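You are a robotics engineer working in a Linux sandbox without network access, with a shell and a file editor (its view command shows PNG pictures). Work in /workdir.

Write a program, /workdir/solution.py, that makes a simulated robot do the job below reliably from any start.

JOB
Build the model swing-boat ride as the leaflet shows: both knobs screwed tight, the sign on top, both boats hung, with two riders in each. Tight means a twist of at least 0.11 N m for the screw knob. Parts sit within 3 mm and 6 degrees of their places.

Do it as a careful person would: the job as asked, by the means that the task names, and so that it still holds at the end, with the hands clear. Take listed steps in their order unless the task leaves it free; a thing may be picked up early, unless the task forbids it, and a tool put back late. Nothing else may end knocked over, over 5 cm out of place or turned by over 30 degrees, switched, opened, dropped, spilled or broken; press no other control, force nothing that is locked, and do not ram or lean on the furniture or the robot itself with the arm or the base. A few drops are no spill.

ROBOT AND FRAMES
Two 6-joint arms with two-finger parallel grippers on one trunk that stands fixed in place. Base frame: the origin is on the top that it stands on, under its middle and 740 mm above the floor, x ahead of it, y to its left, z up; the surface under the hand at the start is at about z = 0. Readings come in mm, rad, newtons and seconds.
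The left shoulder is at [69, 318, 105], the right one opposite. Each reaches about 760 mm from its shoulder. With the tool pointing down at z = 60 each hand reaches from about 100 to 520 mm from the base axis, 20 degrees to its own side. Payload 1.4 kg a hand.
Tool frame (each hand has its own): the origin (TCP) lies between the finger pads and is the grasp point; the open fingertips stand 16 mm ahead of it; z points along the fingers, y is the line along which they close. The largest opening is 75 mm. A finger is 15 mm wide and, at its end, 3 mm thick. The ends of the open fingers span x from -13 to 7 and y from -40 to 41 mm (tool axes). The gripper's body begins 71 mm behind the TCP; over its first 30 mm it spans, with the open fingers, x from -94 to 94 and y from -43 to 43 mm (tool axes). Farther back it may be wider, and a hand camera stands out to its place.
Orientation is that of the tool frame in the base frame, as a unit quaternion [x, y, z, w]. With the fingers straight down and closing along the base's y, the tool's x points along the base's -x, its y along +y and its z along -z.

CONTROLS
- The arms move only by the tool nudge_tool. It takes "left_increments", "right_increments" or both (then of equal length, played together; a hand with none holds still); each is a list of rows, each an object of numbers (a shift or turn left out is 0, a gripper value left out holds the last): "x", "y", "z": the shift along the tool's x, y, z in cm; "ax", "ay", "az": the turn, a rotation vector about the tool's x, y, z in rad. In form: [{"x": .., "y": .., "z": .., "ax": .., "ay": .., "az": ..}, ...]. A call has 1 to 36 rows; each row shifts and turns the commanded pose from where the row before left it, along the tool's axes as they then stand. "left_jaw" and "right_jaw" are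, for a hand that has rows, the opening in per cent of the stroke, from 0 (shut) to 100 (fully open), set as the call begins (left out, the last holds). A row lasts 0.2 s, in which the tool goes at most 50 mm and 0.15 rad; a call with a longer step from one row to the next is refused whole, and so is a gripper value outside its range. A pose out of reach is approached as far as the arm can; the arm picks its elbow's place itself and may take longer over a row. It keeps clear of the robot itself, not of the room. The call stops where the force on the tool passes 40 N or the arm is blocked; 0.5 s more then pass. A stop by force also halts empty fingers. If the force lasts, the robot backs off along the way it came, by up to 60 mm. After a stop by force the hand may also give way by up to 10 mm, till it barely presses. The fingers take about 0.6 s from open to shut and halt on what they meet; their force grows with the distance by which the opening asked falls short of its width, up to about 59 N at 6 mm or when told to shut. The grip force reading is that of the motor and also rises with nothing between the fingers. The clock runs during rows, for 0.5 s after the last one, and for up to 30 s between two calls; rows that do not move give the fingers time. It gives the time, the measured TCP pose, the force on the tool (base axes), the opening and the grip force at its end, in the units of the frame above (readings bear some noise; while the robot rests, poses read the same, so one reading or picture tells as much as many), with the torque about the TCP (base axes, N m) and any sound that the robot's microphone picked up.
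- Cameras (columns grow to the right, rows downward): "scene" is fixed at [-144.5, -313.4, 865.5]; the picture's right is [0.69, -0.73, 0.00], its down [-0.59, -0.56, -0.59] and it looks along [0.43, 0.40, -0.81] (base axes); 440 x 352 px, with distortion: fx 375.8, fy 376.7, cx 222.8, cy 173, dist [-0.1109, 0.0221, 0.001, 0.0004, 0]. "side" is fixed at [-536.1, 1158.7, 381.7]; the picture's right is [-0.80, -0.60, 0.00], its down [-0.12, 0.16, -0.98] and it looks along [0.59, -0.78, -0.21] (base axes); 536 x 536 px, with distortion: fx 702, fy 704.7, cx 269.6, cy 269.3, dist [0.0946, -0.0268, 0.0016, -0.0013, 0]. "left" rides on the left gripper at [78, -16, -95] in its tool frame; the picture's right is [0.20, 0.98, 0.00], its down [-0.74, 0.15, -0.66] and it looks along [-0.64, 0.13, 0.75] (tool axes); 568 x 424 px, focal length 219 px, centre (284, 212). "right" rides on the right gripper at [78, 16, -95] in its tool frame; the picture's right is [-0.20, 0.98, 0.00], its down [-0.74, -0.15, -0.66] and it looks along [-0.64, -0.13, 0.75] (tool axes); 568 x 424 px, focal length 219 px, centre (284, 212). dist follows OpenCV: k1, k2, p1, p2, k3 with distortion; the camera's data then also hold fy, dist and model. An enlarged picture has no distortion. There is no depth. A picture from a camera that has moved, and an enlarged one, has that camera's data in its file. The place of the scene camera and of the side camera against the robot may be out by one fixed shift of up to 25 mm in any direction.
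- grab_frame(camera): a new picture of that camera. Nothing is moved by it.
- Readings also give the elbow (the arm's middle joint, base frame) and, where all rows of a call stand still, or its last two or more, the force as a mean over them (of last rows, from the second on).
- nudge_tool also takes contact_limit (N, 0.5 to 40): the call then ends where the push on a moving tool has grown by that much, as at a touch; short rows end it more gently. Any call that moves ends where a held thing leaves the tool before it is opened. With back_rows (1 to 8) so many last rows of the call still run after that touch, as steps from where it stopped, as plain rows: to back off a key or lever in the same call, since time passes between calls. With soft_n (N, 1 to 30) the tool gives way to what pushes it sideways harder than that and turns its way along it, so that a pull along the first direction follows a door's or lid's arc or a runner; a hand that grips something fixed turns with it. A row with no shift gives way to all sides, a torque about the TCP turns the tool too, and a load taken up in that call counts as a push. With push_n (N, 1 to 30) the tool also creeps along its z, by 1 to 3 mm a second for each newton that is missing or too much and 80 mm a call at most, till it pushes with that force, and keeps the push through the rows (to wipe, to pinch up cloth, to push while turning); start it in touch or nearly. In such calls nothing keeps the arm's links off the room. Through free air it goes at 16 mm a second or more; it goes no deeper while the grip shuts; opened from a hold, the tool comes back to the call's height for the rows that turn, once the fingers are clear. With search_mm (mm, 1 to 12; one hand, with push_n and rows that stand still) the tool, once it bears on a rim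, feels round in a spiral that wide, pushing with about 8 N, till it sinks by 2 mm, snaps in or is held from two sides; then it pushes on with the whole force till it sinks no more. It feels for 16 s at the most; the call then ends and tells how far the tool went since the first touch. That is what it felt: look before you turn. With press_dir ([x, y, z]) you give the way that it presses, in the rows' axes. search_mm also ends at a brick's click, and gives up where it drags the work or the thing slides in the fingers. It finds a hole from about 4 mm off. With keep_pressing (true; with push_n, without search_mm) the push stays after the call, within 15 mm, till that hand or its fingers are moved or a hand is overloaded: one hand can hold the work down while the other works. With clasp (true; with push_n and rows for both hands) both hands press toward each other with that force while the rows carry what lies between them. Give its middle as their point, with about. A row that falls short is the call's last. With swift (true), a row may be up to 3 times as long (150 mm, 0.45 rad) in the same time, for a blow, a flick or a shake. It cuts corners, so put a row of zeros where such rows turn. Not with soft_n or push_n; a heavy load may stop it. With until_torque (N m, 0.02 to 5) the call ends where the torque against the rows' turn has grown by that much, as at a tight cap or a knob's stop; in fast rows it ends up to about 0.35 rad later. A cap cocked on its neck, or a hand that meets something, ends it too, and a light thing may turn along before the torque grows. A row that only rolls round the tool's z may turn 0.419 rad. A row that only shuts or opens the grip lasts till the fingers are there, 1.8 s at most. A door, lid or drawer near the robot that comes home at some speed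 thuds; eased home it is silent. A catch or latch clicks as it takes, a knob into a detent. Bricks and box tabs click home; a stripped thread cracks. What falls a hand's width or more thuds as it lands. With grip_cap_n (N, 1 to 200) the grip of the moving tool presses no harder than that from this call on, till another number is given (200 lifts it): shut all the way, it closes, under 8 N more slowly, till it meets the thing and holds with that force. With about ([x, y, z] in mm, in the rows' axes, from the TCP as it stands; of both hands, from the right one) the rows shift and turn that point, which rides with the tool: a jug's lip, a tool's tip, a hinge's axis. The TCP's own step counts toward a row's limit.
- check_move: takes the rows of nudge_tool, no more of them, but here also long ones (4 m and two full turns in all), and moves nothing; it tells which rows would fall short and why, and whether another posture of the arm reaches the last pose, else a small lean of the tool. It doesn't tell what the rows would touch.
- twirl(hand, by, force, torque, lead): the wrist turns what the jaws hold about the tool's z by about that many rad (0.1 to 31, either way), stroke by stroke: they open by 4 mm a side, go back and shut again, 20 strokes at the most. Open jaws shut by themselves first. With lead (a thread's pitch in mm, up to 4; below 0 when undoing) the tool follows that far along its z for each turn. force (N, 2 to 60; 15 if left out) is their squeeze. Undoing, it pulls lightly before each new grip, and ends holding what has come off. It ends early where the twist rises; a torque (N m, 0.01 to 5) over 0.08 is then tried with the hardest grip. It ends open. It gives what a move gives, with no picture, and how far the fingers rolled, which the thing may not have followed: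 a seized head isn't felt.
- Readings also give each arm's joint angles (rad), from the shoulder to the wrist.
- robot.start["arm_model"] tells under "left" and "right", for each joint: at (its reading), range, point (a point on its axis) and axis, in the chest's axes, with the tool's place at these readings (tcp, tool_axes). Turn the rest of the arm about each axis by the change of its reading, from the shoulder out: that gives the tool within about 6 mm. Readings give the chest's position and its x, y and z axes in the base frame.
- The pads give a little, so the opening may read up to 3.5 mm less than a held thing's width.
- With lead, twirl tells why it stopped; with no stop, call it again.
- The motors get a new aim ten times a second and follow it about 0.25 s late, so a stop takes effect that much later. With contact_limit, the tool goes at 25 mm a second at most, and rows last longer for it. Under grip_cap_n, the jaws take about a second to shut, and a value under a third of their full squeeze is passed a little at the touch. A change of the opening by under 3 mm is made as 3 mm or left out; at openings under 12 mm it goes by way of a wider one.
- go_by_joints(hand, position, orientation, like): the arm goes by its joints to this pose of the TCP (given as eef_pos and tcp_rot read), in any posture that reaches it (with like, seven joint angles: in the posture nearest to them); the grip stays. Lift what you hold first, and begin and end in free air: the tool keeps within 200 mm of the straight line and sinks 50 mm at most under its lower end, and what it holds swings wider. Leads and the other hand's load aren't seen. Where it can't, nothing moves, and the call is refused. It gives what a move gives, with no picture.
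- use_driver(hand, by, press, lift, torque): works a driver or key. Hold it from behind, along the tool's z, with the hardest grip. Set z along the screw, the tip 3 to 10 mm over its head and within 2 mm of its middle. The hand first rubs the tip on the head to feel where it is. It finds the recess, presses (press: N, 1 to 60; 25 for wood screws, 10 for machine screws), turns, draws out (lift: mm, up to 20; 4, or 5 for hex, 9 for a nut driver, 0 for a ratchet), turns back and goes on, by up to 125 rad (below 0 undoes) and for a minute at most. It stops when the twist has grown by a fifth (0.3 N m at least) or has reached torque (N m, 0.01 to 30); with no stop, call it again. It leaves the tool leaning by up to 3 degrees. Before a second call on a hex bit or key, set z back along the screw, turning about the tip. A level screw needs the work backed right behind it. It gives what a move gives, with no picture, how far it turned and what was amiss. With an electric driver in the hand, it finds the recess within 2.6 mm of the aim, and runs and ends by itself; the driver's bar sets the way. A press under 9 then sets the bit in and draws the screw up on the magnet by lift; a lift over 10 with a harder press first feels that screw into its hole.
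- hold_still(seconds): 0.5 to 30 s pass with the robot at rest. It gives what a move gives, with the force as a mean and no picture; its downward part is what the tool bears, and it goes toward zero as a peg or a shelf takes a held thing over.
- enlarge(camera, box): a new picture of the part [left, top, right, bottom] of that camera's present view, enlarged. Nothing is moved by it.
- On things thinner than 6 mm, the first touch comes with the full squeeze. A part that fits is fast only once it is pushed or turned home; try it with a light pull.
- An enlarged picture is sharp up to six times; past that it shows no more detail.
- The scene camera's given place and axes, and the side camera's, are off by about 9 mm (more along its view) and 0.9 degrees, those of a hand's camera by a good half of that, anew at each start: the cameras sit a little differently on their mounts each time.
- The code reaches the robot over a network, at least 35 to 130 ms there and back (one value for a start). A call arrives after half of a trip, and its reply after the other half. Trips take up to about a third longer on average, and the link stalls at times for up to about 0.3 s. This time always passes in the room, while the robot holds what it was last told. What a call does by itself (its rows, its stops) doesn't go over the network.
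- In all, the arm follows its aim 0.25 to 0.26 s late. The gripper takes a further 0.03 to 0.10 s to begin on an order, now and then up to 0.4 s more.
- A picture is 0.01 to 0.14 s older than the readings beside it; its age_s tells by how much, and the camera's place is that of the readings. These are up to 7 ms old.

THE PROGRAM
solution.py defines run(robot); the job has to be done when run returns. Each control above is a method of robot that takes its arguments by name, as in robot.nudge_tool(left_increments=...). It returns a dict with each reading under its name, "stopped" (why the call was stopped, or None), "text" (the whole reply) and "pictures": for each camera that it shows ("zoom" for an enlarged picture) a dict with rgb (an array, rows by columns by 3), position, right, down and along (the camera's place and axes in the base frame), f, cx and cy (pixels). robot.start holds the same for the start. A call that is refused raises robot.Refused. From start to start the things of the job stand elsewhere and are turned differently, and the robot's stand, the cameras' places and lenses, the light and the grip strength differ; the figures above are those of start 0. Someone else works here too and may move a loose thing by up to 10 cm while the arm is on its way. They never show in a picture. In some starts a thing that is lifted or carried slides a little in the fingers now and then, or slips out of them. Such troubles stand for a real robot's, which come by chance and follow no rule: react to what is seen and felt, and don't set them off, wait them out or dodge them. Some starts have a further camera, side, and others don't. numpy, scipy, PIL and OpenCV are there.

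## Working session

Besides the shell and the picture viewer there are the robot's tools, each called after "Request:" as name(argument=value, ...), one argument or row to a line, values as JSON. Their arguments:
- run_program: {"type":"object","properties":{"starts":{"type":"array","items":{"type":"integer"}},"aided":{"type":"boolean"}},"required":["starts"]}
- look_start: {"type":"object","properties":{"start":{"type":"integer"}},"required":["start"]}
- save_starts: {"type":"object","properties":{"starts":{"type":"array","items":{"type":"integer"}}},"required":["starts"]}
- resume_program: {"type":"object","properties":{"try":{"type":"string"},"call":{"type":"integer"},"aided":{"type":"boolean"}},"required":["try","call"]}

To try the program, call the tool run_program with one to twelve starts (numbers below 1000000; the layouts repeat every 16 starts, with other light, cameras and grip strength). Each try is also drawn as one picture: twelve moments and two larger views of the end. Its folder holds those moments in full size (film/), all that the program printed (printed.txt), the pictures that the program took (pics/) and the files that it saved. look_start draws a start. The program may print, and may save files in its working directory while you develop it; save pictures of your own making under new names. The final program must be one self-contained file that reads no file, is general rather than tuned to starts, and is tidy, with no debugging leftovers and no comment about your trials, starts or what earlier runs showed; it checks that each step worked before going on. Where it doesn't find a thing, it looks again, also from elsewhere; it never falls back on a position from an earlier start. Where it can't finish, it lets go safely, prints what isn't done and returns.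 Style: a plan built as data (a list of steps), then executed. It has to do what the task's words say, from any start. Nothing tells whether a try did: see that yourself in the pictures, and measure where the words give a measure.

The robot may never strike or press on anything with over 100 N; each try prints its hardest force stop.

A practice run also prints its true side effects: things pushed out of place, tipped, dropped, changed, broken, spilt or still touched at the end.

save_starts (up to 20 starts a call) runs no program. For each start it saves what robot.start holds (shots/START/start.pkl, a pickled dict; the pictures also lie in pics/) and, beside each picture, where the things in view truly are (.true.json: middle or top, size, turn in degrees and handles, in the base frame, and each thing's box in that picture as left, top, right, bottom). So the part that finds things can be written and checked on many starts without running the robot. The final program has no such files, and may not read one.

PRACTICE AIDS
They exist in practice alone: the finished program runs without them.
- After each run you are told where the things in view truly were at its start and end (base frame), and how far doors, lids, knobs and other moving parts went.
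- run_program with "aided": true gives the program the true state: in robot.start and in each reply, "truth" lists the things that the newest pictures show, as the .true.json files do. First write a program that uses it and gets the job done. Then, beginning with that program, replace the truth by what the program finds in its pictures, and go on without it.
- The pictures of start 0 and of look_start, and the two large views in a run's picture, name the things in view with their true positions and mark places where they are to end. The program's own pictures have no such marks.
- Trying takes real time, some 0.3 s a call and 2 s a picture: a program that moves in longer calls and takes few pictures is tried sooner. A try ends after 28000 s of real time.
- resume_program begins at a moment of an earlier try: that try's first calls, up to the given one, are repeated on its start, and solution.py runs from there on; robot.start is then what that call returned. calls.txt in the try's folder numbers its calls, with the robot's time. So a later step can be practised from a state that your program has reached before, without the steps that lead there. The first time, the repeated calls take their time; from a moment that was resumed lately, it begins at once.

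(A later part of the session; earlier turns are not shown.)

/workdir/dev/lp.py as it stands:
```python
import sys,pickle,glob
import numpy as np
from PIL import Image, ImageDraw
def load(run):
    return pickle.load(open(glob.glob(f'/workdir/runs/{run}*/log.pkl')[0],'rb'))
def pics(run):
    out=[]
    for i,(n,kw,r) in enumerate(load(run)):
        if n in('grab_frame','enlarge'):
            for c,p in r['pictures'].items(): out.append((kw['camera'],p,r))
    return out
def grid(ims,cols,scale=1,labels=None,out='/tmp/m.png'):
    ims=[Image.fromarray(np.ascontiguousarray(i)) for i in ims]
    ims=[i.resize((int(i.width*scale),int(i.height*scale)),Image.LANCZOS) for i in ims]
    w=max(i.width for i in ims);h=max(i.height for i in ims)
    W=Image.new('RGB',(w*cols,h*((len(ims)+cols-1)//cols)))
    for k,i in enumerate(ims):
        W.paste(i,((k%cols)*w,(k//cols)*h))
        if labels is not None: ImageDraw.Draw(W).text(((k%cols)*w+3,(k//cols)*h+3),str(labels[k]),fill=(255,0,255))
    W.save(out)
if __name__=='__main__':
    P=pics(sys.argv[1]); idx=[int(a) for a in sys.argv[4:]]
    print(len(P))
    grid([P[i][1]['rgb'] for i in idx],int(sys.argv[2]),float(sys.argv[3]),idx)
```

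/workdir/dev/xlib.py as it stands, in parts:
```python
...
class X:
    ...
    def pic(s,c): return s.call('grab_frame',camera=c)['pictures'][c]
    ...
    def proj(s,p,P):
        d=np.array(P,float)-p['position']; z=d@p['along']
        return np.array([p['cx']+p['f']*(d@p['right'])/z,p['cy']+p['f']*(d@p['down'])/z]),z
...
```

View /tmp/m1.png

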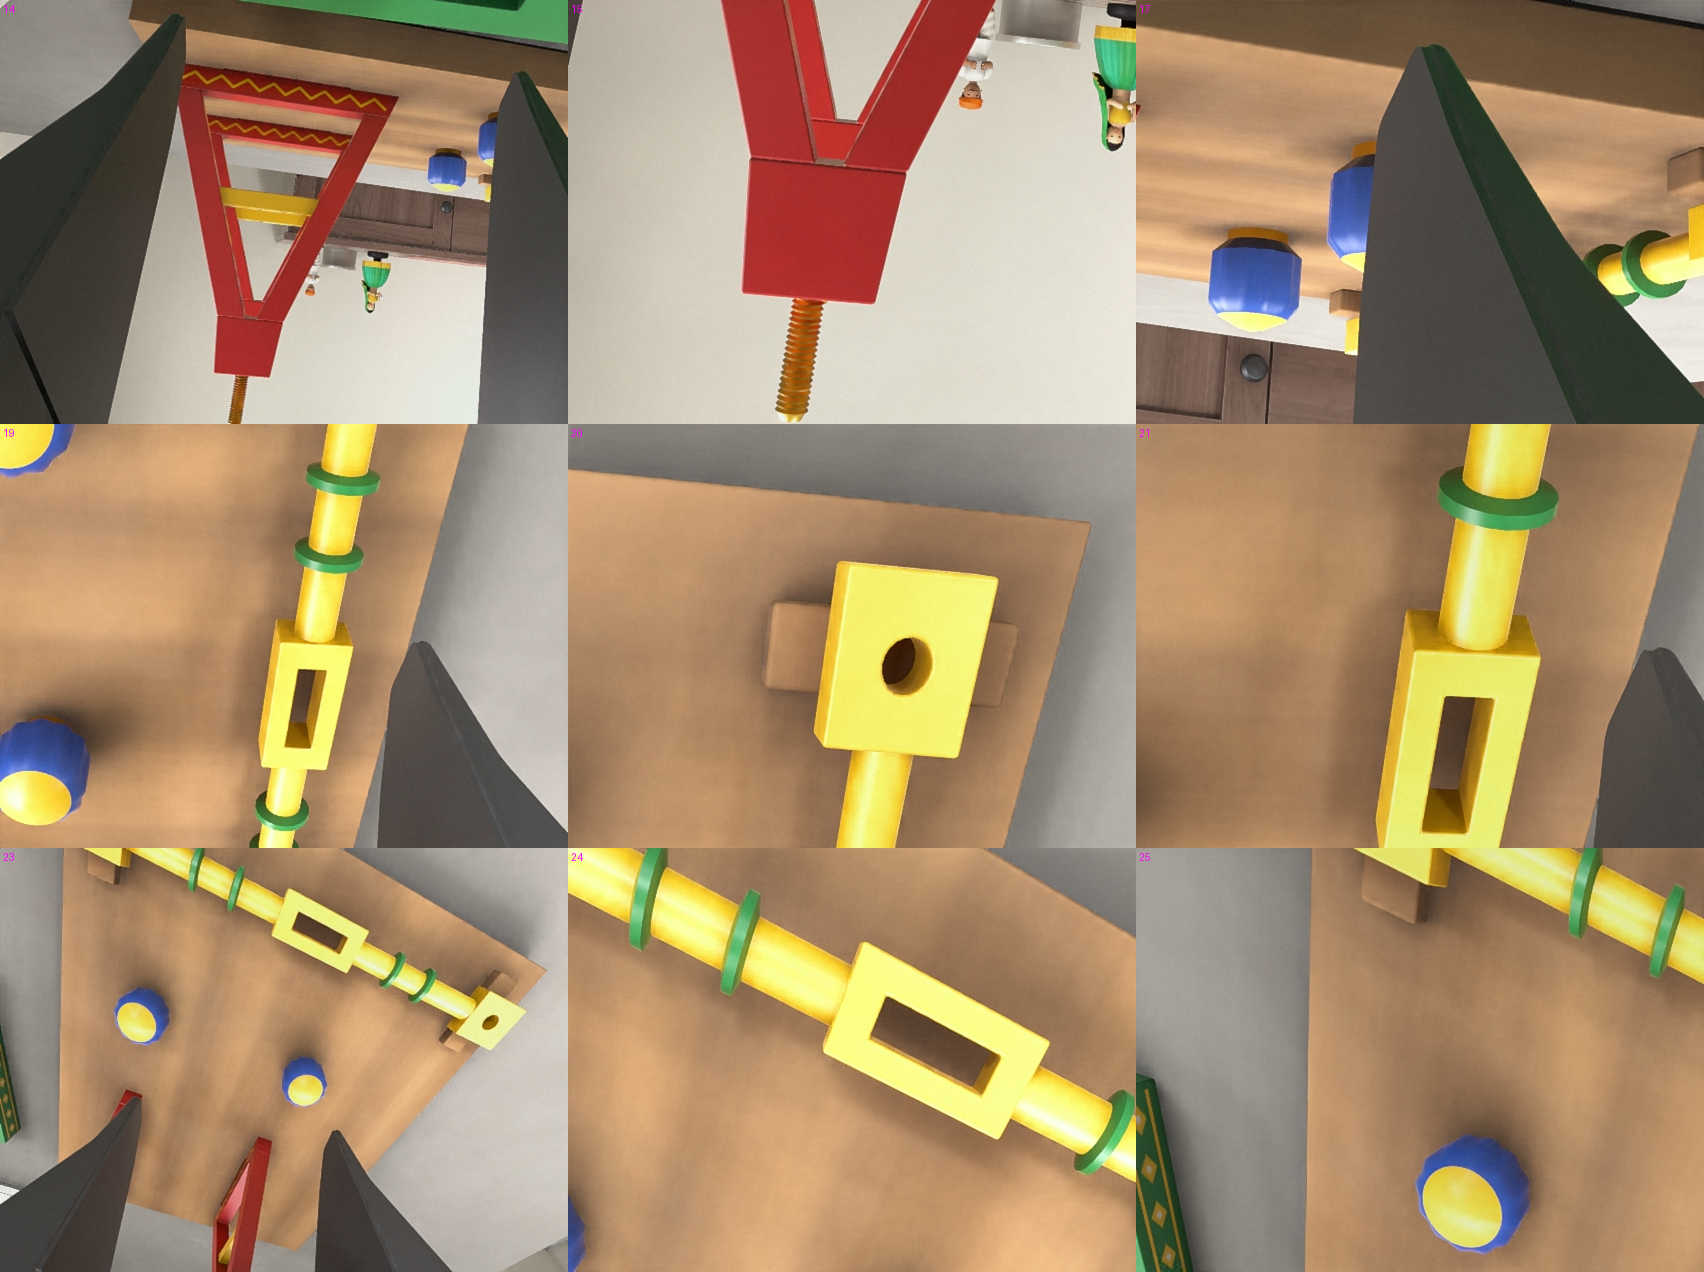

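View /tmp/m.png

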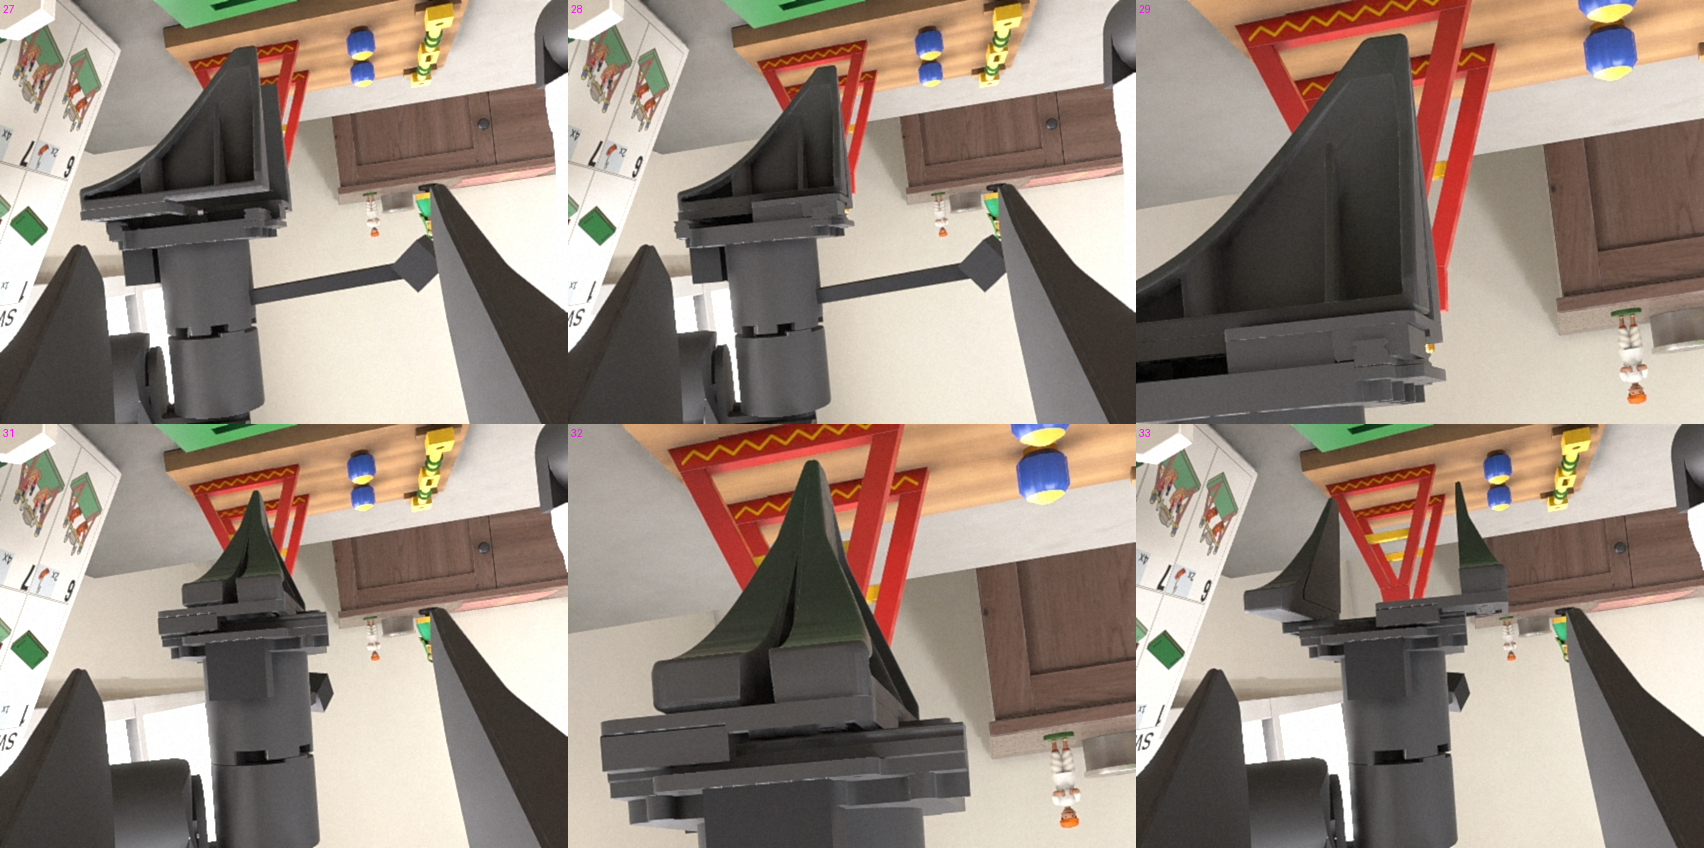

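```bash
cd /workdir/dev; cat > p1_geom.py <<'EOF'
# ---------------------------------------------------------------- geometry

X, Y, Z = np.eye(3)


def unit(v):
    return v / np.maximum(np.linalg.norm(v, axis=-1, keepdims=True), 1e-12)


def turn(vector):
    """Rotation matrix of a rotation vector (rad)."""
    return cv2.Rodrigues(np.asarray(vector, float))[0]


def turn_of(matrix):
    """Rotation vector (rad) of a rotation matrix."""
    return Rotation.from_matrix(matrix[:3, :3]).as_rotvec()


def pose(position=(0, 0, 0), rotation=None):
    T = np.eye(4)
    T[:3, 3] = position
    if rotation is not None:
        T[:3, :3] = rotation
    return T


def shift(x=0.0, y=0.0, z=0.0):
    return pose((x, y, z))


def spin(axis, degrees):
    return pose(rotation=turn(axis * np.radians(degrees)))


def inverse(T):
    return pose(-T[:3, :3].T @ T[:3, 3], T[:3, :3].T)


def apply(T, points):
    return np.asarray(points, float) @ T[:3, :3].T + T[:3, 3]


def small(step):
    """Pose of six numbers: a shift (mm) and a rotation vector (rad)."""
    return pose(step[:3], turn(step[3:]))


def gap(A, B):
    """Shift and rotation vector, in the common frame's axes, that take pose A to pose B."""
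    return np.r_[B[:3, 3] - A[:3, 3], turn_of(B[:3, :3] @ A[:3, :3].T)]


def between(A, B, part):
    step = gap(A, B) * part
    return pose(A[:3, 3] + step[:3], turn(step[3:]) @ A[:3, :3])


def heading(T):
    return np.degrees(np.arctan2(T[1, 0], T[0, 0]))


def lean(T):
    return np.degrees(np.arccos(np.clip(T[2, 2], -1, 1)))


class Solid:
    """A convex piece of one colour."""

    def __init__(self, points, colour):
        points = np.asarray(points, float)
        hull = ConvexHull(points)
        _, first, face = np.unique(hull.equations.round(5) + 0.0, axis=0, return_index=True, return_inverse=True)
        self.planes, self.colour = hull.equations[first], colour
        self.corners = points[hull.vertices]
        self.middle = (self.corners.min(0) + self.corners.max(0)) / 2
        self.radius = np.linalg.norm(self.corners - self.middle, axis=1).max()
        face = face.ravel()
        self.edges = [(points[a], points[b], self.planes[face[i], :3], self.planes[face[j], :3])
                      for i, corners in enumerate(hull.simplices)
                      for k, j in enumerate(hull.neighbors[i]) if i < j and face[i] != face[j]
                      for a, b in [np.delete(corners, k)]]

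    def depth(self, points):
        """How far outside (above 0) or inside (below 0) the points lie."""
        return (points @ self.planes[:, :3].T + self.planes[:, 3]).max(1)

    def hit(self, origin, rays):
        """Distance along each unit ray to the piece, inf where it misses."""
        found = np.full(len(rays), np.inf)
        to_middle = self.middle - origin
        near = np.flatnonzero(to_middle @ to_middle - np.maximum(rays @ to_middle, 0) ** 2 < self.radius ** 2)
        if len(near):
            slope = rays[near] @ self.planes[:, :3].T
            reach = -(self.planes[:, :3] @ origin + self.planes[:, 3]) / np.where(abs(slope) < 1e-9, 1e-9, slope)
            enter = np.where(slope < -1e-9, reach, 0).max(1)
            leave = np.where(slope < -1e-9, np.inf, reach).min(1)
            found[near] = np.where(enter < leave, enter, np.inf)
        return found


def box(x, y, z, colour):
    return Solid([(a, b, c) for a in x for b in y for c in z], colour)


def slab(outline, axis, half, colour):
    """An outline (across, up), thickened along the x (0) or y (1) axis."""
    return Solid([(s, a, up) if axis == 0 else (a, s, up) for a, up in outline for s in (-half, half)], colour)


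def circle(radius, count=24):
    angle = (np.arange(count) + 0.5) * 2 * np.pi / count
    return radius * (1 + (np.pi / count) ** 2 / 3) * np.c_[np.cos(angle), np.sin(angle)]


def lathe(profile, colour, axis=2, count=24):
    """A turned piece from (radius, height) pairs, round the z (2) or x (0) axis."""
    return Solid([(a, b, h) if axis == 2 else (h, a, b) for r, h in profile for a, b in circle(r, count)], colour)


def oblong(half_x, half_y):
    return np.array([(-half_x, -half_y), (half_x, -half_y), (half_x, half_y), (-half_x, half_y)], float)


class Shape:
    """A thing's solids and the rims of its holes, with points spread along all their edges."""

    def __init__(self, solids, rims=(), spacing=1.5):
        self.solids = solids
        rows = []
        for index, solid in enumerate(solids):
            rows += [(a, b, m, n, index, False) for a, b, m, n in solid.edges]
        for index, outline, height in rims:
            loop = np.c_[outline, np.full(len(outline), height)]
            rows += [(a, b, Z, unit(np.cross(Z, b - a)), index, True) for a, b in zip(loop, np.roll(loop, -1, 0))]
        counts = [max(1, round(np.linalg.norm(row[1] - row[0]) / spacing)) for row in rows]
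        start, end, first, second, owner, rim = (np.repeat(np.array(column), counts, axis=0) for column in zip(*rows))
        points = start + (end - start) * np.concatenate([(np.arange(n) + 0.5) / n for n in counts])[:, None]
        free = np.all([solid.depth(points) > -0.2 for solid in solids], axis=0)
        self.points, self.tangents = points[free], unit(end - start)[free]
        self.first, self.second, self.owner, self.rim = first[free], second[free], owner[free], rim[free]
        self.corners = np.vstack([solid.corners for solid in solids])
        self.middle = (self.corners.min(0) + self.corners.max(0)) / 2
        self.radius = np.linalg.norm(self.corners - self.middle, axis=1).max()

    def depth(self, points):
        return np.min([solid.depth(points) for solid in self.solids], axis=0)
EOF
cat > p0_head.py <<'EOF'
"""Builds the model swing-boat ride in the order of its leaflet."""
import itertools

import cv2
import numpy as np
from scipy.spatial import ConvexHull
from scipy.spatial.transform import Rotation


EOF
cat > meas.py <<'EOF'
import sys; sys.path.insert(0,'/workdir/dev')
exec(open('/workdir/dev/p0_head.py').read()); exec(open('/workdir/dev/p1_geom.py').read())
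import lp
from scipy.optimize import least_squares
np.set_printoptions(precision=2,suppress=True,linewidth=200)
def camT(p): return pose(p['position'],Rotation.from_matrix(np.c_[p['right'],p['down'],p['along']]).as_matrix())
def prj(p,T,P):
    q=apply(inverse(T),P); return q[...,:2]/q[...,2:]*p['f']+[p['cx'],p['cy']]
def rectify(p,T,O,U,V,ur,vr,s=6,step=10):
    u=np.arange(ur[0],ur[1],1/s);v=np.arange(vr[1],vr[0],-1/s)
    P=np.array(O,float)+u[None,:,None]*np.array(U)+v[:,None,None]*np.array(V)
    m=(prj(p,T,P)-.5).astype(np.float32)
    im=cv2.remap(p['rgb'],m[...,0],m[...,1],cv2.INTER_CUBIC); ov=im.copy()
    for a in range(int(np.ceil(ur[0]/step))*step,int(ur[1]),step):
        c=int(round((a-ur[0])*s)); cv2.line(ov,(c,0),(c,im.shape[0]),(0,255,255),1); cv2.putText(im,str(a),(c+2,12),0,.4,(255,0,255),1);cv2.putText(ov,str(a),(c+2,12),0,.4,(255,0,255),1)
    for a in range(int(np.ceil(vr[0]/step))*step,int(vr[1]),step):
        c=int(round((vr[1]-a)*s)); cv2.line(ov,(0,c),(im.shape[1],c),(0,255,255),1); cv2.putText(im,str(a),(2,c-2),0,.4,(255,0,255),1);cv2.putText(ov,str(a),(2,c-2),0,.4,(255,0,255),1)
    return cv2.addWeighted(im,.6,ov,.4,0)
def back(p,T,uv,O,N):
    d=T[:3,:3]@np.r_[(np.array(uv,float)-[p['cx'],p['cy']])/p['f'],1]
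    return T[:3,3]+d*((np.array(O)-T[:3,3])@N)/(d@N)
EOF
python3 - <<'EOF'
exec(open('/workdir/dev/meas.py').read())
P=lp.pics('005')
def show(i,pts,B,O,N):
    p=P[i][1];T=inverse(B)@camT(p)
    print(i,[tuple(back(p,T,q,O,N).round(1).tolist()) for q in pts])
boat=shift(350,-45,20)@spin(Z,-90)
# hull
show(3,[(1183-1136,288),(1207-1136,203),(1268-1136,154),(1524-1136,114),(1598-1136,145),(1651-1136,231),(1610-1136,203),(1228-1136,263)],boat,(15,0,0),X)
show(1,[(137,130),(152,73),(184,50),(329,33),(370,52),(398,104),(257,103),(270,101),(277,175),(262,172),(236,224),(250,228),(257,304),(291,336),(318,302),(330,301),(324,380),(293,391),(259,382),(242,312)],boat,(3,0,0),X)
af=shift(334,490,20)@spin(Z,-87)
show(14,[(398,97),(386,116),(183,66),(180,86),(217,317),(282,321),(269,376),(214,372),(236,376),(247,377),(244,318),(259,319),(204,92),(362,113),(221,188),(318,200),(311,213),(224,202)],af,(6,0,0),X)
show(15,[(750-568,158),(906-568,172),(875-568,303),(742-568,293),(792-568,298),(824-568,300),(791-568,421),(814-568,163),(845-568,166)],af,(6,0,0),X)
bm=shift(146,550,34)@spin(Z,-87)
show(24,[(862-568,942-848),(1049-568,1042-848),(1000-568,1138-848),(823-568,1051-848),(886-568,996-848),(1000-568,1056-848),(983-568,1095-848),(869-568,1039-848)],bm,(0,0,7),Z)
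show(24,[(750-568,891-848),(760-568,895-848),(731-568,994-848),(721-568,990-848),(640-568,950-848),(630-568,946-848)],bm,(0,0,0),Z)
show(20,[(838-568,562-424),(998-568,578-424),(958-568,758-424),(825-568,748-424),(882-568,666-424),(932-568,666-424),(909-568,637-424),(904-568,695-424)],bm,(0,0,6),Z)
EOF
```

```text
3 [(15.0, 53.9, 26.1), (15.0, 46.2, 7.7), (15.0, 30.6, -1.1), (15.0, -27.2, 0.1), (15.0, -41.6, 9.5), (15.0, -49.5, 29.3), (15.0, -42.2, 22.2), (15.0, 42.7, 22.0)]
1 [(3.0, 58.1, 25.1), (3.0, 48.8, 1.6), (3.0, 33.4, -5.9), (3.0, -28.3, -2.2), (3.0, -43.3, 8.4), (3.0, -50.8, 30.7), (3.0, 4.8, 21.7), (3.0, -0.6, 21.7), (3.0, 0.4, 52.0), (3.0, 6.4, 50.0), (3.0, 19.7, 69.4), (3.0, 14.1, 71.7), (3.0, 15.1, 101.4), (3.0, 3.1, 114.6), (3.0, -9.1, 102.8), (3.0, -13.8, 102.8), (3.0, -7.4, 131.7), (3.0, 5.1, 135.0), (3.0, 18.0, 130.9), (3.0, 21.5, 104.0)]
14 [(6.0, -46.3, 2.6), (6.0, -41.6, 13.9), (6.0, 63.8, 7.2), (6.0, 62.8, 17.7), (6.0, 21.6, 121.9), (6.0, -7.8, 119.6), (6.0, -6.5, 143.4), (6.0, 17.9, 144.9), (6.0, 8.0, 145.3), (6.0, 3.1, 145.1), (6.0, 9.5, 120.7), (6.0, 2.7, 120.2), (6.0, 50.8, 18.6), (6.0, -29.1, 14.6), (6.0, 32.4, 64.1), (6.0, -14.5, 62.1), (6.0, -12.3, 68.8), (6.0, 29.6, 70.4)]
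15 [(6.0, 21.6, 121.5), (6.0, -8.3, 120.0), (6.0, -6.9, 143.9), (6.0, 17.9, 145.3), (6.0, 8.6, 145.0), (6.0, 2.6, 144.6), (6.0, 4.4, 165.6), (6.0, 9.5, 120.8), (6.0, 3.5, 120.5)]
24 [(6.9, -17.6, 7.0), (-35.2, -16.4, 7.0), (-35.0, 1.9, 7.0), (7.2, 0.6, 7.0), (-0.9, -11.8, 7.0), (-27.1, -11.0, 7.0), (-27.4, -3.8, 7.0), (-0.7, -4.4, 7.0)]
24 [(29.1, -17.2, 0.0), (27.2, -17.3, 0.0), (27.7, -1.3, 0.0), (29.8, -1.2, 0.0), (46.7, -1.7, 0.0), (48.6, -1.6, 0.0)]
20 [(100.0, 4.5, 6.0), (99.2, -19.4, 6.0), (74.6, -19.4, 6.0), (75.0, 2.8, 6.0), (87.1, -4.4, 6.0), (87.5, -12.1, 6.0), (91.2, -7.8, 6.0), (83.3, -8.6, 6.0)]
```

```bash
cd /workdir/dev; cat > p2_vision.py <<'EOF'


# ---------------------------------------------------------------- seeing

# Colour: hue range (degrees), saturation range and brightness range.
COLOURS = {
    "green": ((95, 175), (0.2, 2), (0.08, 2)),
    "red": ((-20, 11), (0.36, 2), (0.15, 2)),
    "yellow": ((38, 68), (0.33, 2), (0.35, 2)),
    "orange": ((8, 31), (0.62, 2), (0.4, 2)),
    "blue": ((-155, -110), (0.3, 2), (0.12, 2)),
    "wood": ((16, 40), (0.27, 0.75), (0.15, 2)),
    "white": ((-999, 999), (-1, 0.22), (0.5, 2)),
    "dark": ((-999, 999), (-1, 2), (-1, 0.36)),
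}
SOFTNESS = (5.0, 0.12, 0.15)


def likeness(rgb, colour):
    """How well (0 to 1) pixels, as floats from 0 to 1, match a named colour."""
    hsv = cv2.cvtColor(rgb, cv2.COLOR_RGB2HSV)
    hsv[..., 0] = (hsv[..., 0] + 180) % 360 - 180
    match = 1.0
    for k, (low, high) in enumerate(COLOURS[colour]):
        match = match * np.clip(0.5 + np.minimum(hsv[..., k] - low, high - hsv[..., k]) / SOFTNESS[k], 0, 1)
    return match


class Picture:
    """An undistorted picture; points are given in the camera's frame (right, down, along)."""

    def __init__(self, data):
        self.rgb = data["rgb"].astype(np.float32) / 255
        self.f, self.centre = data["f"], np.array([data["cx"], data["cy"]]) - 0.5
        self.size = np.array(self.rgb.shape[1::-1])

    def project(self, points):
        return points[..., :2] / np.maximum(points[..., 2:], 1e-3) * self.f + self.centre

    def rays(self, pixels):
        return unit(np.c_[(pixels - self.centre) / self.f, np.ones(len(pixels))])

    def holds(self, pixels, margin=0):
        return np.all((pixels >= margin) & (pixels <= self.size - 1 - margin), axis=-1)

    def sample(self, pixels):
        pixels = pixels.astype(np.float32)
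        return cv2.remap(self.rgb, pixels[..., 0], pixels[..., 1], cv2.INTER_LINEAR, borderMode=cv2.BORDER_REPLICATE)


def cast(rays, scene):
    """Distance to, and colour of, what each ray from the camera meets first; scene lists (shape, pose)."""
    nearest, colour = np.full(len(rays), np.inf), np.full(len(rays), "", dtype="U8")
    for shape, T in scene:
        middle = apply(T, shape.middle)
        near = np.flatnonzero(middle @ middle - np.maximum(rays @ middle, 0) ** 2 < shape.radius ** 2)
        if len(near):
            origin, local = inverse(T)[:3, 3], rays[near] @ T[:3, :3]
            for solid in shape.solids:
                distance = solid.hit(origin, local)
                first = distance < nearest[near]
                nearest[near[first]], colour[near[first]] = distance[first], solid.colour
    return nearest, colour


def outline(picture, shape, T, scene, most=220):
    """Edge points of a shape that should show in the picture: indices, and outward normals in it."""
    view = shape.points - inverse(T)[:3, 3]
    facing = np.sum(view * shape.first, 1), np.sum(view * shape.second, 1)
    index = np.flatnonzero(np.where(shape.rim, facing[0] < -0.15 * np.linalg.norm(view, axis=1),
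                                    facing[0] * facing[1] < 0))
    points = apply(T, shape.points[index])
    pixels = picture.project(points)
    keep = (points[:, 2] > 15) & picture.holds(pixels, 4)
    keep &= np.array([solid.colour in COLOURS for solid in shape.solids])[shape.owner[index]]
    index, points, pixels = index[keep], points[keep], pixels[keep]
    if not len(index):
        return index, pixels
    ahead = picture.project(points + 0.1 * shape.tangents[index] @ T[:3, :3].T) - pixels
    normals = unit(ahead[:, ::-1] * [1, -1])
    outward = np.where(shape.rim[index, None], shape.second[index], shape.first[index] + shape.second[index])
    middles = apply(T, np.array([solid.middle for solid in shape.solids])[shape.owner[index]])
    inner = np.where(shape.rim[index, None], points - 0.1 * outward @ T[:3, :3].T, points + 0.01 * (middles - points))
    normals *= np.where(np.sum((picture.project(inner) - pixels) * normals, 1) > 0, -1, 1)[:, None]
    cell = np.c_[pixels // 2.5, np.round(normals)].astype(int)
    pick = np.sort(np.unique(cell, axis=0, return_index=True)[1])
    pick = pick[np.linspace(0, len(pick) - 1, min(len(pick), 2 * most)).astype(int)]
    index, points, pixels, normals = index[pick], points[pick], pixels[pick], normals[pick]

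    distance = np.linalg.norm(points, axis=1)
    own = np.array([solid.colour for solid in shape.solids])[shape.owner[index]]
    depth, colour = cast(picture.rays(np.vstack([pixels - 1.5 * normals, pixels + 2.5 * normals])), scene)
    (inside, outside), (near, far) = colour.reshape(2, -1), depth.reshape(2, -1)
    slack = np.where(shape.rim[index], 3 + 20 * distance / picture.f, 0)
    keep = (inside == own) & (cast(unit(points), scene)[0] > distance - 1.5)
    keep &= np.where(shape.rim[index], (outside == own) & (np.minimum(near, far) > distance - slack),
                     (outside != own) & (far > distance - 6))
    pick = np.flatnonzero(keep)
    pick = pick[np.linspace(0, len(pick) - 1, min(len(pick), most)).astype(int)]
    return index[pick], normals[pick]


def find_edges(picture, pixels, normals, colours, rims, reach):
    """Searches along each normal for the thing's edge: offsets (px) and how clear each edge is (0 to 1)."""
    band = 3
    offsets = np.arange(-reach - band - 1, reach + band + 2)
    line = pixels[:, None] + offsets[None, :, None] * normals[:, None]
    across = (normals[:, ::-1] * [1, -1])[:, None]
    rgb = sum(picture.sample(line + side * across) for side in (-1, 0, 1)) / np.float32(3)
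    level = np.zeros(rgb.shape[:2])
    for colour in set(colours):
        level[colours == colour] = likeness(rgb[colours == colour], colour)
    total, light = np.cumsum(level, 1), np.cumsum(rgb[..., 1] + 0.02, 1)
    at = np.arange(band + 1, len(offsets) - band - 1)
    step = (total[:, at - 1] - total[:, at - band - 1] - total[:, at + band] + total[:, at]) / band
    inner, outer = light[:, at + band] - light[:, at], light[:, at - 1] - light[:, at - band - 1]
    hollow = np.clip(3 * (1 - inner / outer), 0, 1) * (total[:, at - 1] - total[:, at - band - 1]) / band
    slope = np.zeros(rgb.shape[:2])
    slope[:, 1:-1] = np.linalg.norm(rgb[:, 2:] - rgb[:, :-2], axis=2)
    clear = np.maximum(np.where(rims[:, None], hollow, step), 0) * np.clip(slope[:, at] / 0.15, 0, 1)
    clear *= picture.holds(line[:, at], 2)
    score = clear * (1 + slope[:, at]) * np.exp(-0.5 * (offsets[at] / (reach + 1)) ** 2)
    rows, best = np.arange(len(pixels)), score.argmax(1)
    around = at[best, None] + np.arange(-1, 2)
    peak = np.take_along_axis(around, slope[rows[:, None], around].argmax(1)[:, None], 1)[:, 0]
    before, top, after = (slope[rows, peak + k] for k in (-1, 0, 1))
    fine = np.clip(0.5 * (after - before) / np.maximum(2 * top - before - after, 1e-3), -0.7, 0.7)
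    return offsets[peak] + fine, clear[rows, best]
EOF
cat > shapes_dev.py <<'EOF'
G=dict(
 sl_x=100,sl_hx=6.3,sl_hy=30,
 a_t=6,a_w0=56.5,a_w1=52.5,a_h1=11,a_in1=40,a_h2=115,a_w2=15,a_in2=3,a_h3=137,a_w3=12,a_top=156,a_r=3,a_c0=58,a_c1=65,a_ct=4,a_z0=0,
 b_r=5.5,b_cx=21,b_cy=9,b_cz0=-7,b_cz1=7,b_ex0=88,b_ex1=112,b_ey=11,b_ez0=-6,b_ez1=6,b_c1=42.3,b_c2=61.6,b_ct=1,b_cr=8,b_sx=13,b_sy=3.6,b_hr=4,b_hx=100,
 o_t=15,o_y0=26.5,o_y1=40,o_z1=8,o_y2=47,o_z2=25,o_y3=38.5,o_z3=20,o_sy=25,o_sr=10,
 h_t=3,h_w=2.7,h_z1=50,h_z1b=48,h_yi=12,h_yo=17.5,h_z2=70,h_z2b=68,h_z3=102,h_zv=114,h_yv=12,h_yt=17,h_y4=12.5,h_z4=131,h_z5=135,
 k_r=12.7,k_r0=10,k_z0=3,k_z1=7,k_z2=20,k_z3=25,k_r3=9.5,k_top=28,k_rb=9,
 d_r=9,d_z1=20,d_rn=4,d_zn=24,
 s_t=3,s_w=34,s_z0=2,s_z1=28,s_z2=34,s_z3=36,s_x2=17,
)
def shapes(g):
    globals().update(g)
    S={}
    S['base']=([box((-125,125),(-65,65),(0,22),'green')],[(0,oblong(sl_hx,sl_hy)+[s*sl_x,0],22) for s in(-1,1)])
    S['board']=([box((-120,120),(-140,140),(0,20),'wood')],[])
    S['frame']=([slab([(-a_w0,a_z0),(a_w0,a_z0),(a_w1,a_h1),(-a_w1,a_h1)],0,a_t,'red')]+
      [slab([(s*a_w1,a_h1),(s*a_in1,a_h1),(s*a_in2,a_h2),(s*a_w2,a_h2)],0,a_t,'red') for s in(-1,1)]+
      [slab([(-a_w2,a_h2),(a_w2,a_h2),(a_w3,a_h3),(-a_w3,a_h3)],0,a_t,'red'),lathe([(a_r,a_h3),(a_r,a_top-2),(1.5,a_top)],'brass',count=12),box((-a_ct,a_ct),(-26,26),(a_c0,a_c1),'yellow')],[])
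    S['beam']=([box((-b_cx,b_cx),(-b_cy,b_cy),(b_cz0,b_cz1),'yellow')]+[box((s*b_ex0,s*b_ex1),(-b_ey,b_ey),(b_ez0,b_ez1),'yellow') for s in(-1,1)]+
      [lathe([(b_r,s*b_cx),(b_r,s*b_ex0)],'yellow',0) for s in(-1,1)]+[lathe([(b_cr,s*c-b_ct),(b_cr,s*c+b_ct)],'green',0) for s in(-1,1) for c in(b_c1,b_c2)],
      [(0,oblong(b_sx,b_sy),b_cz1),(1,circle(b_hr,16)+[-b_hx,0],b_ez1),(2,circle(b_hr,16)+[b_hx,0],b_ez1)])
    yd=o_y1+(o_y2-o_y1)*(o_z3-o_z1)/(o_z2-o_z1)
    S['boat']=([slab([(s*y,z) for s in(-1,1) for y,z in((o_y0,0),(o_y1,o_z1),(yd,o_z3))],0,o_t,'orange')]+
      [slab([(s*o_y3,o_z3),(s*yd,o_z3),(s*o_y2,o_z2)],0,o_t,'orange') for s in(-1,1)]+
      [slab(o,0,h_t,'white') for o in([(-h_w,o_z3),(h_w,o_z3),(h_w,h_z1b),(-h_w,h_z1)],[(h_w,h_z1b),(-h_w,h_z1),(h_yi,h_z2),(h_yo,h_z2b)],[(h_yi,h_z2),(h_yo,h_z2b),(h_yo,h_z3),(h_yi,h_z3)],
         [(h_yo,h_z3),(h_yi,h_z3),(0,h_zv),(0,h_z5),(h_y4,h_z4)],[(-h_yt,h_z3),(-h_yv,h_z3),(0,h_zv),(0,h_z5),(-h_y4,h_z4)])],
      [(0,circle(o_sr)+[0,s*o_sy],o_z3) for s in(-1,1)])
    S['knob']=([lathe([(k_r0,k_z0),(k_r,k_z1),(k_r,k_z2),(k_r3,k_z3)],'blue'),lathe([(k_r3,k_z3),(k_r3*.55,k_z3+(k_top-k_z3)*.7),(1,k_top)],'yellow'),lathe([(k_rb,0),(k_rb,k_z0)],'brass')],[])
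    S['doll']=([lathe([(d_r,0),(d_r,d_z1),(d_rn,d_zn)],'blue'),lathe([(4,24),(7,28),(7,33)],'skin'),lathe([(7.5,33),(7.5,36),(4,38.5),(1,39)],'dark')],[])
    S['sign']=([slab([(s*x,z) for s in(-1,1) for x,z in((s_w,s_z0),(s_w,s_z1),(s_x2,s_z2))]+[(0,s_z3)],1,s_t,'white')],[])
    return S
EOF
cat > meas2.py <<'EOF'
exec(open('/workdir/dev/meas.py').read()); exec(open('/workdir/dev/p2_vision.py').read()); exec(open('/workdir/dev/shapes_dev.py').read())
import json,os,pickle,glob
_init=Solid.__init__
def init2(s,points,colour): _init(s,points,colour); s.raw=np.asarray(points,float)
Solid.__init__=init2
def build(g): return {k:Shape(*v) for k,v in shapes(g).items()}
def layout(FB,BB):
    L=[('board',FB),('board',BB)]
    L+=[('frame',FB@shift(x,75,20)) for x in(-30,70)]+[('knob',FB@shift(x,-40,20)) for x in(-30,70)]+[('beam',FB@shift(0,-110,34))]
    L+=[('boat',BB@shift(x,70,20)) for x in(-70,30)]+[('doll',BB@shift(x,-100,20)) for x in(-85,-30,25,80)]+[('sign',BB@shift(0,-35,20))]
    return L
def overlay(pic,scene,targets=None,scale=1):
    im=cv2.resize((pic.rgb*255).astype(np.uint8),None,fx=scale,fy=scale,interpolation=cv2.INTER_CUBIC)
    for k,(sh,T) in enumerate(scene):
        if targets is not None and k not in targets: continue
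        i,n=outline(pic,sh,T,scene,600)
        for q in (pic.project(apply(T,sh.points[i]))+.5)*scale-.5: cv2.circle(im,tuple((q*16).round().astype(int).tolist()),12,(0,255,255) if sh.solids[0].colour!='green' else (255,0,255),-1,cv2.LINE_AA,4)
    return im
def measure(pic,sh,T,scene,reach):
    i,n=outline(pic,sh,T,scene)
    if len(i)<3: return None
    px=pic.project(apply(T,sh.points[i]))
    col=np.array([s.colour for s in sh.solids])[sh.owner[i]]
    o,c=find_edges(pic,px,n,col,sh.rim[i],reach)
    k=c>.25
    return i[k],n[k],px[k]+o[k,None]*n[k],c[k],len(i)
def fitcam(pics,T,world,targets,reaches=(40,25,15,8,4,3),prior=(.1,.1,.1,20,20,20)):
    th=np.zeros(6)
    for R in reaches:
        C=inverse(T@small(th)); scene=[(s,C@W) for s,W in world]
        M=[(p,k,measure(p,*scene[k],scene,R)) for p in pics for k in targets]
        M=[m for m in M if m[2] is not None]
        def res(t):
            C=inverse(T@small(t))
            return np.concatenate([np.sum((p.project(apply(C@world[k][1],world[k][0].points[m[0]]))-m[2])*m[1],1)*m[3] for p,k,m in M]+[t*prior])
        r=least_squares(res,th,loss='cauchy',f_scale=max(R/5,.5),x_scale=[1,1,1,.005,.005,.005]); th=r.x
    return T@small(th),np.median(abs(r.fun)),len(r.fun)
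EOF
python3 - <<'EOF'
exec(open('/workdir/dev/meas2.py').read())
import time
t=time.time();S=build(G);print(time.time()-t)
FB=shift(256,556)@spin(Z,-87);BB=shift(280,-15)@spin(Z,-90)
W=[(S[n],T) for n,T in layout(FB,BB)]+[(S['base'],shift(274,270)@spin(Z,-81))]
P=lp.pics('004');ims=[]
for i in (0,1,3,6):
    p=Picture(P[i][1]);T0=camT(P[i][1]);t=time.time()
    T,m,n=fitcam([p],T0,W,[0,1,14],(40,25,15,8))
    T,m,n=fitcam([p],T,W,range(15),(6,4,3))
    g=gap(T0,T);print(i,g[:3],np.degrees(g[3:]),m,n,time.time()-t)
    ims.append(overlay(p,[(s,inverse(T)@w) for s,w in W],scale=1.5))
lp.grid(ims,2)
EOF
```

```text
0.053617000579833984
0 [10.29  2.98 -2.24] [0.15 3.02 1.93] 0.4099091908465769 969 0.19417071342468262
1 [ 8.58  3.24 -2.24] [0.22 2.85 1.92] 0.45925512415282993 799 0.1692054271697998
3 [ 8.5   3.22 -5.33] [-0.07  3.12  1.48] 0.4597230352257344 1098 0.17880463600158691
6 [ 5.99  2.5  -3.73] [0.99 2.49 1.79] 0.46804817264049214 648 0.147324800491333
```

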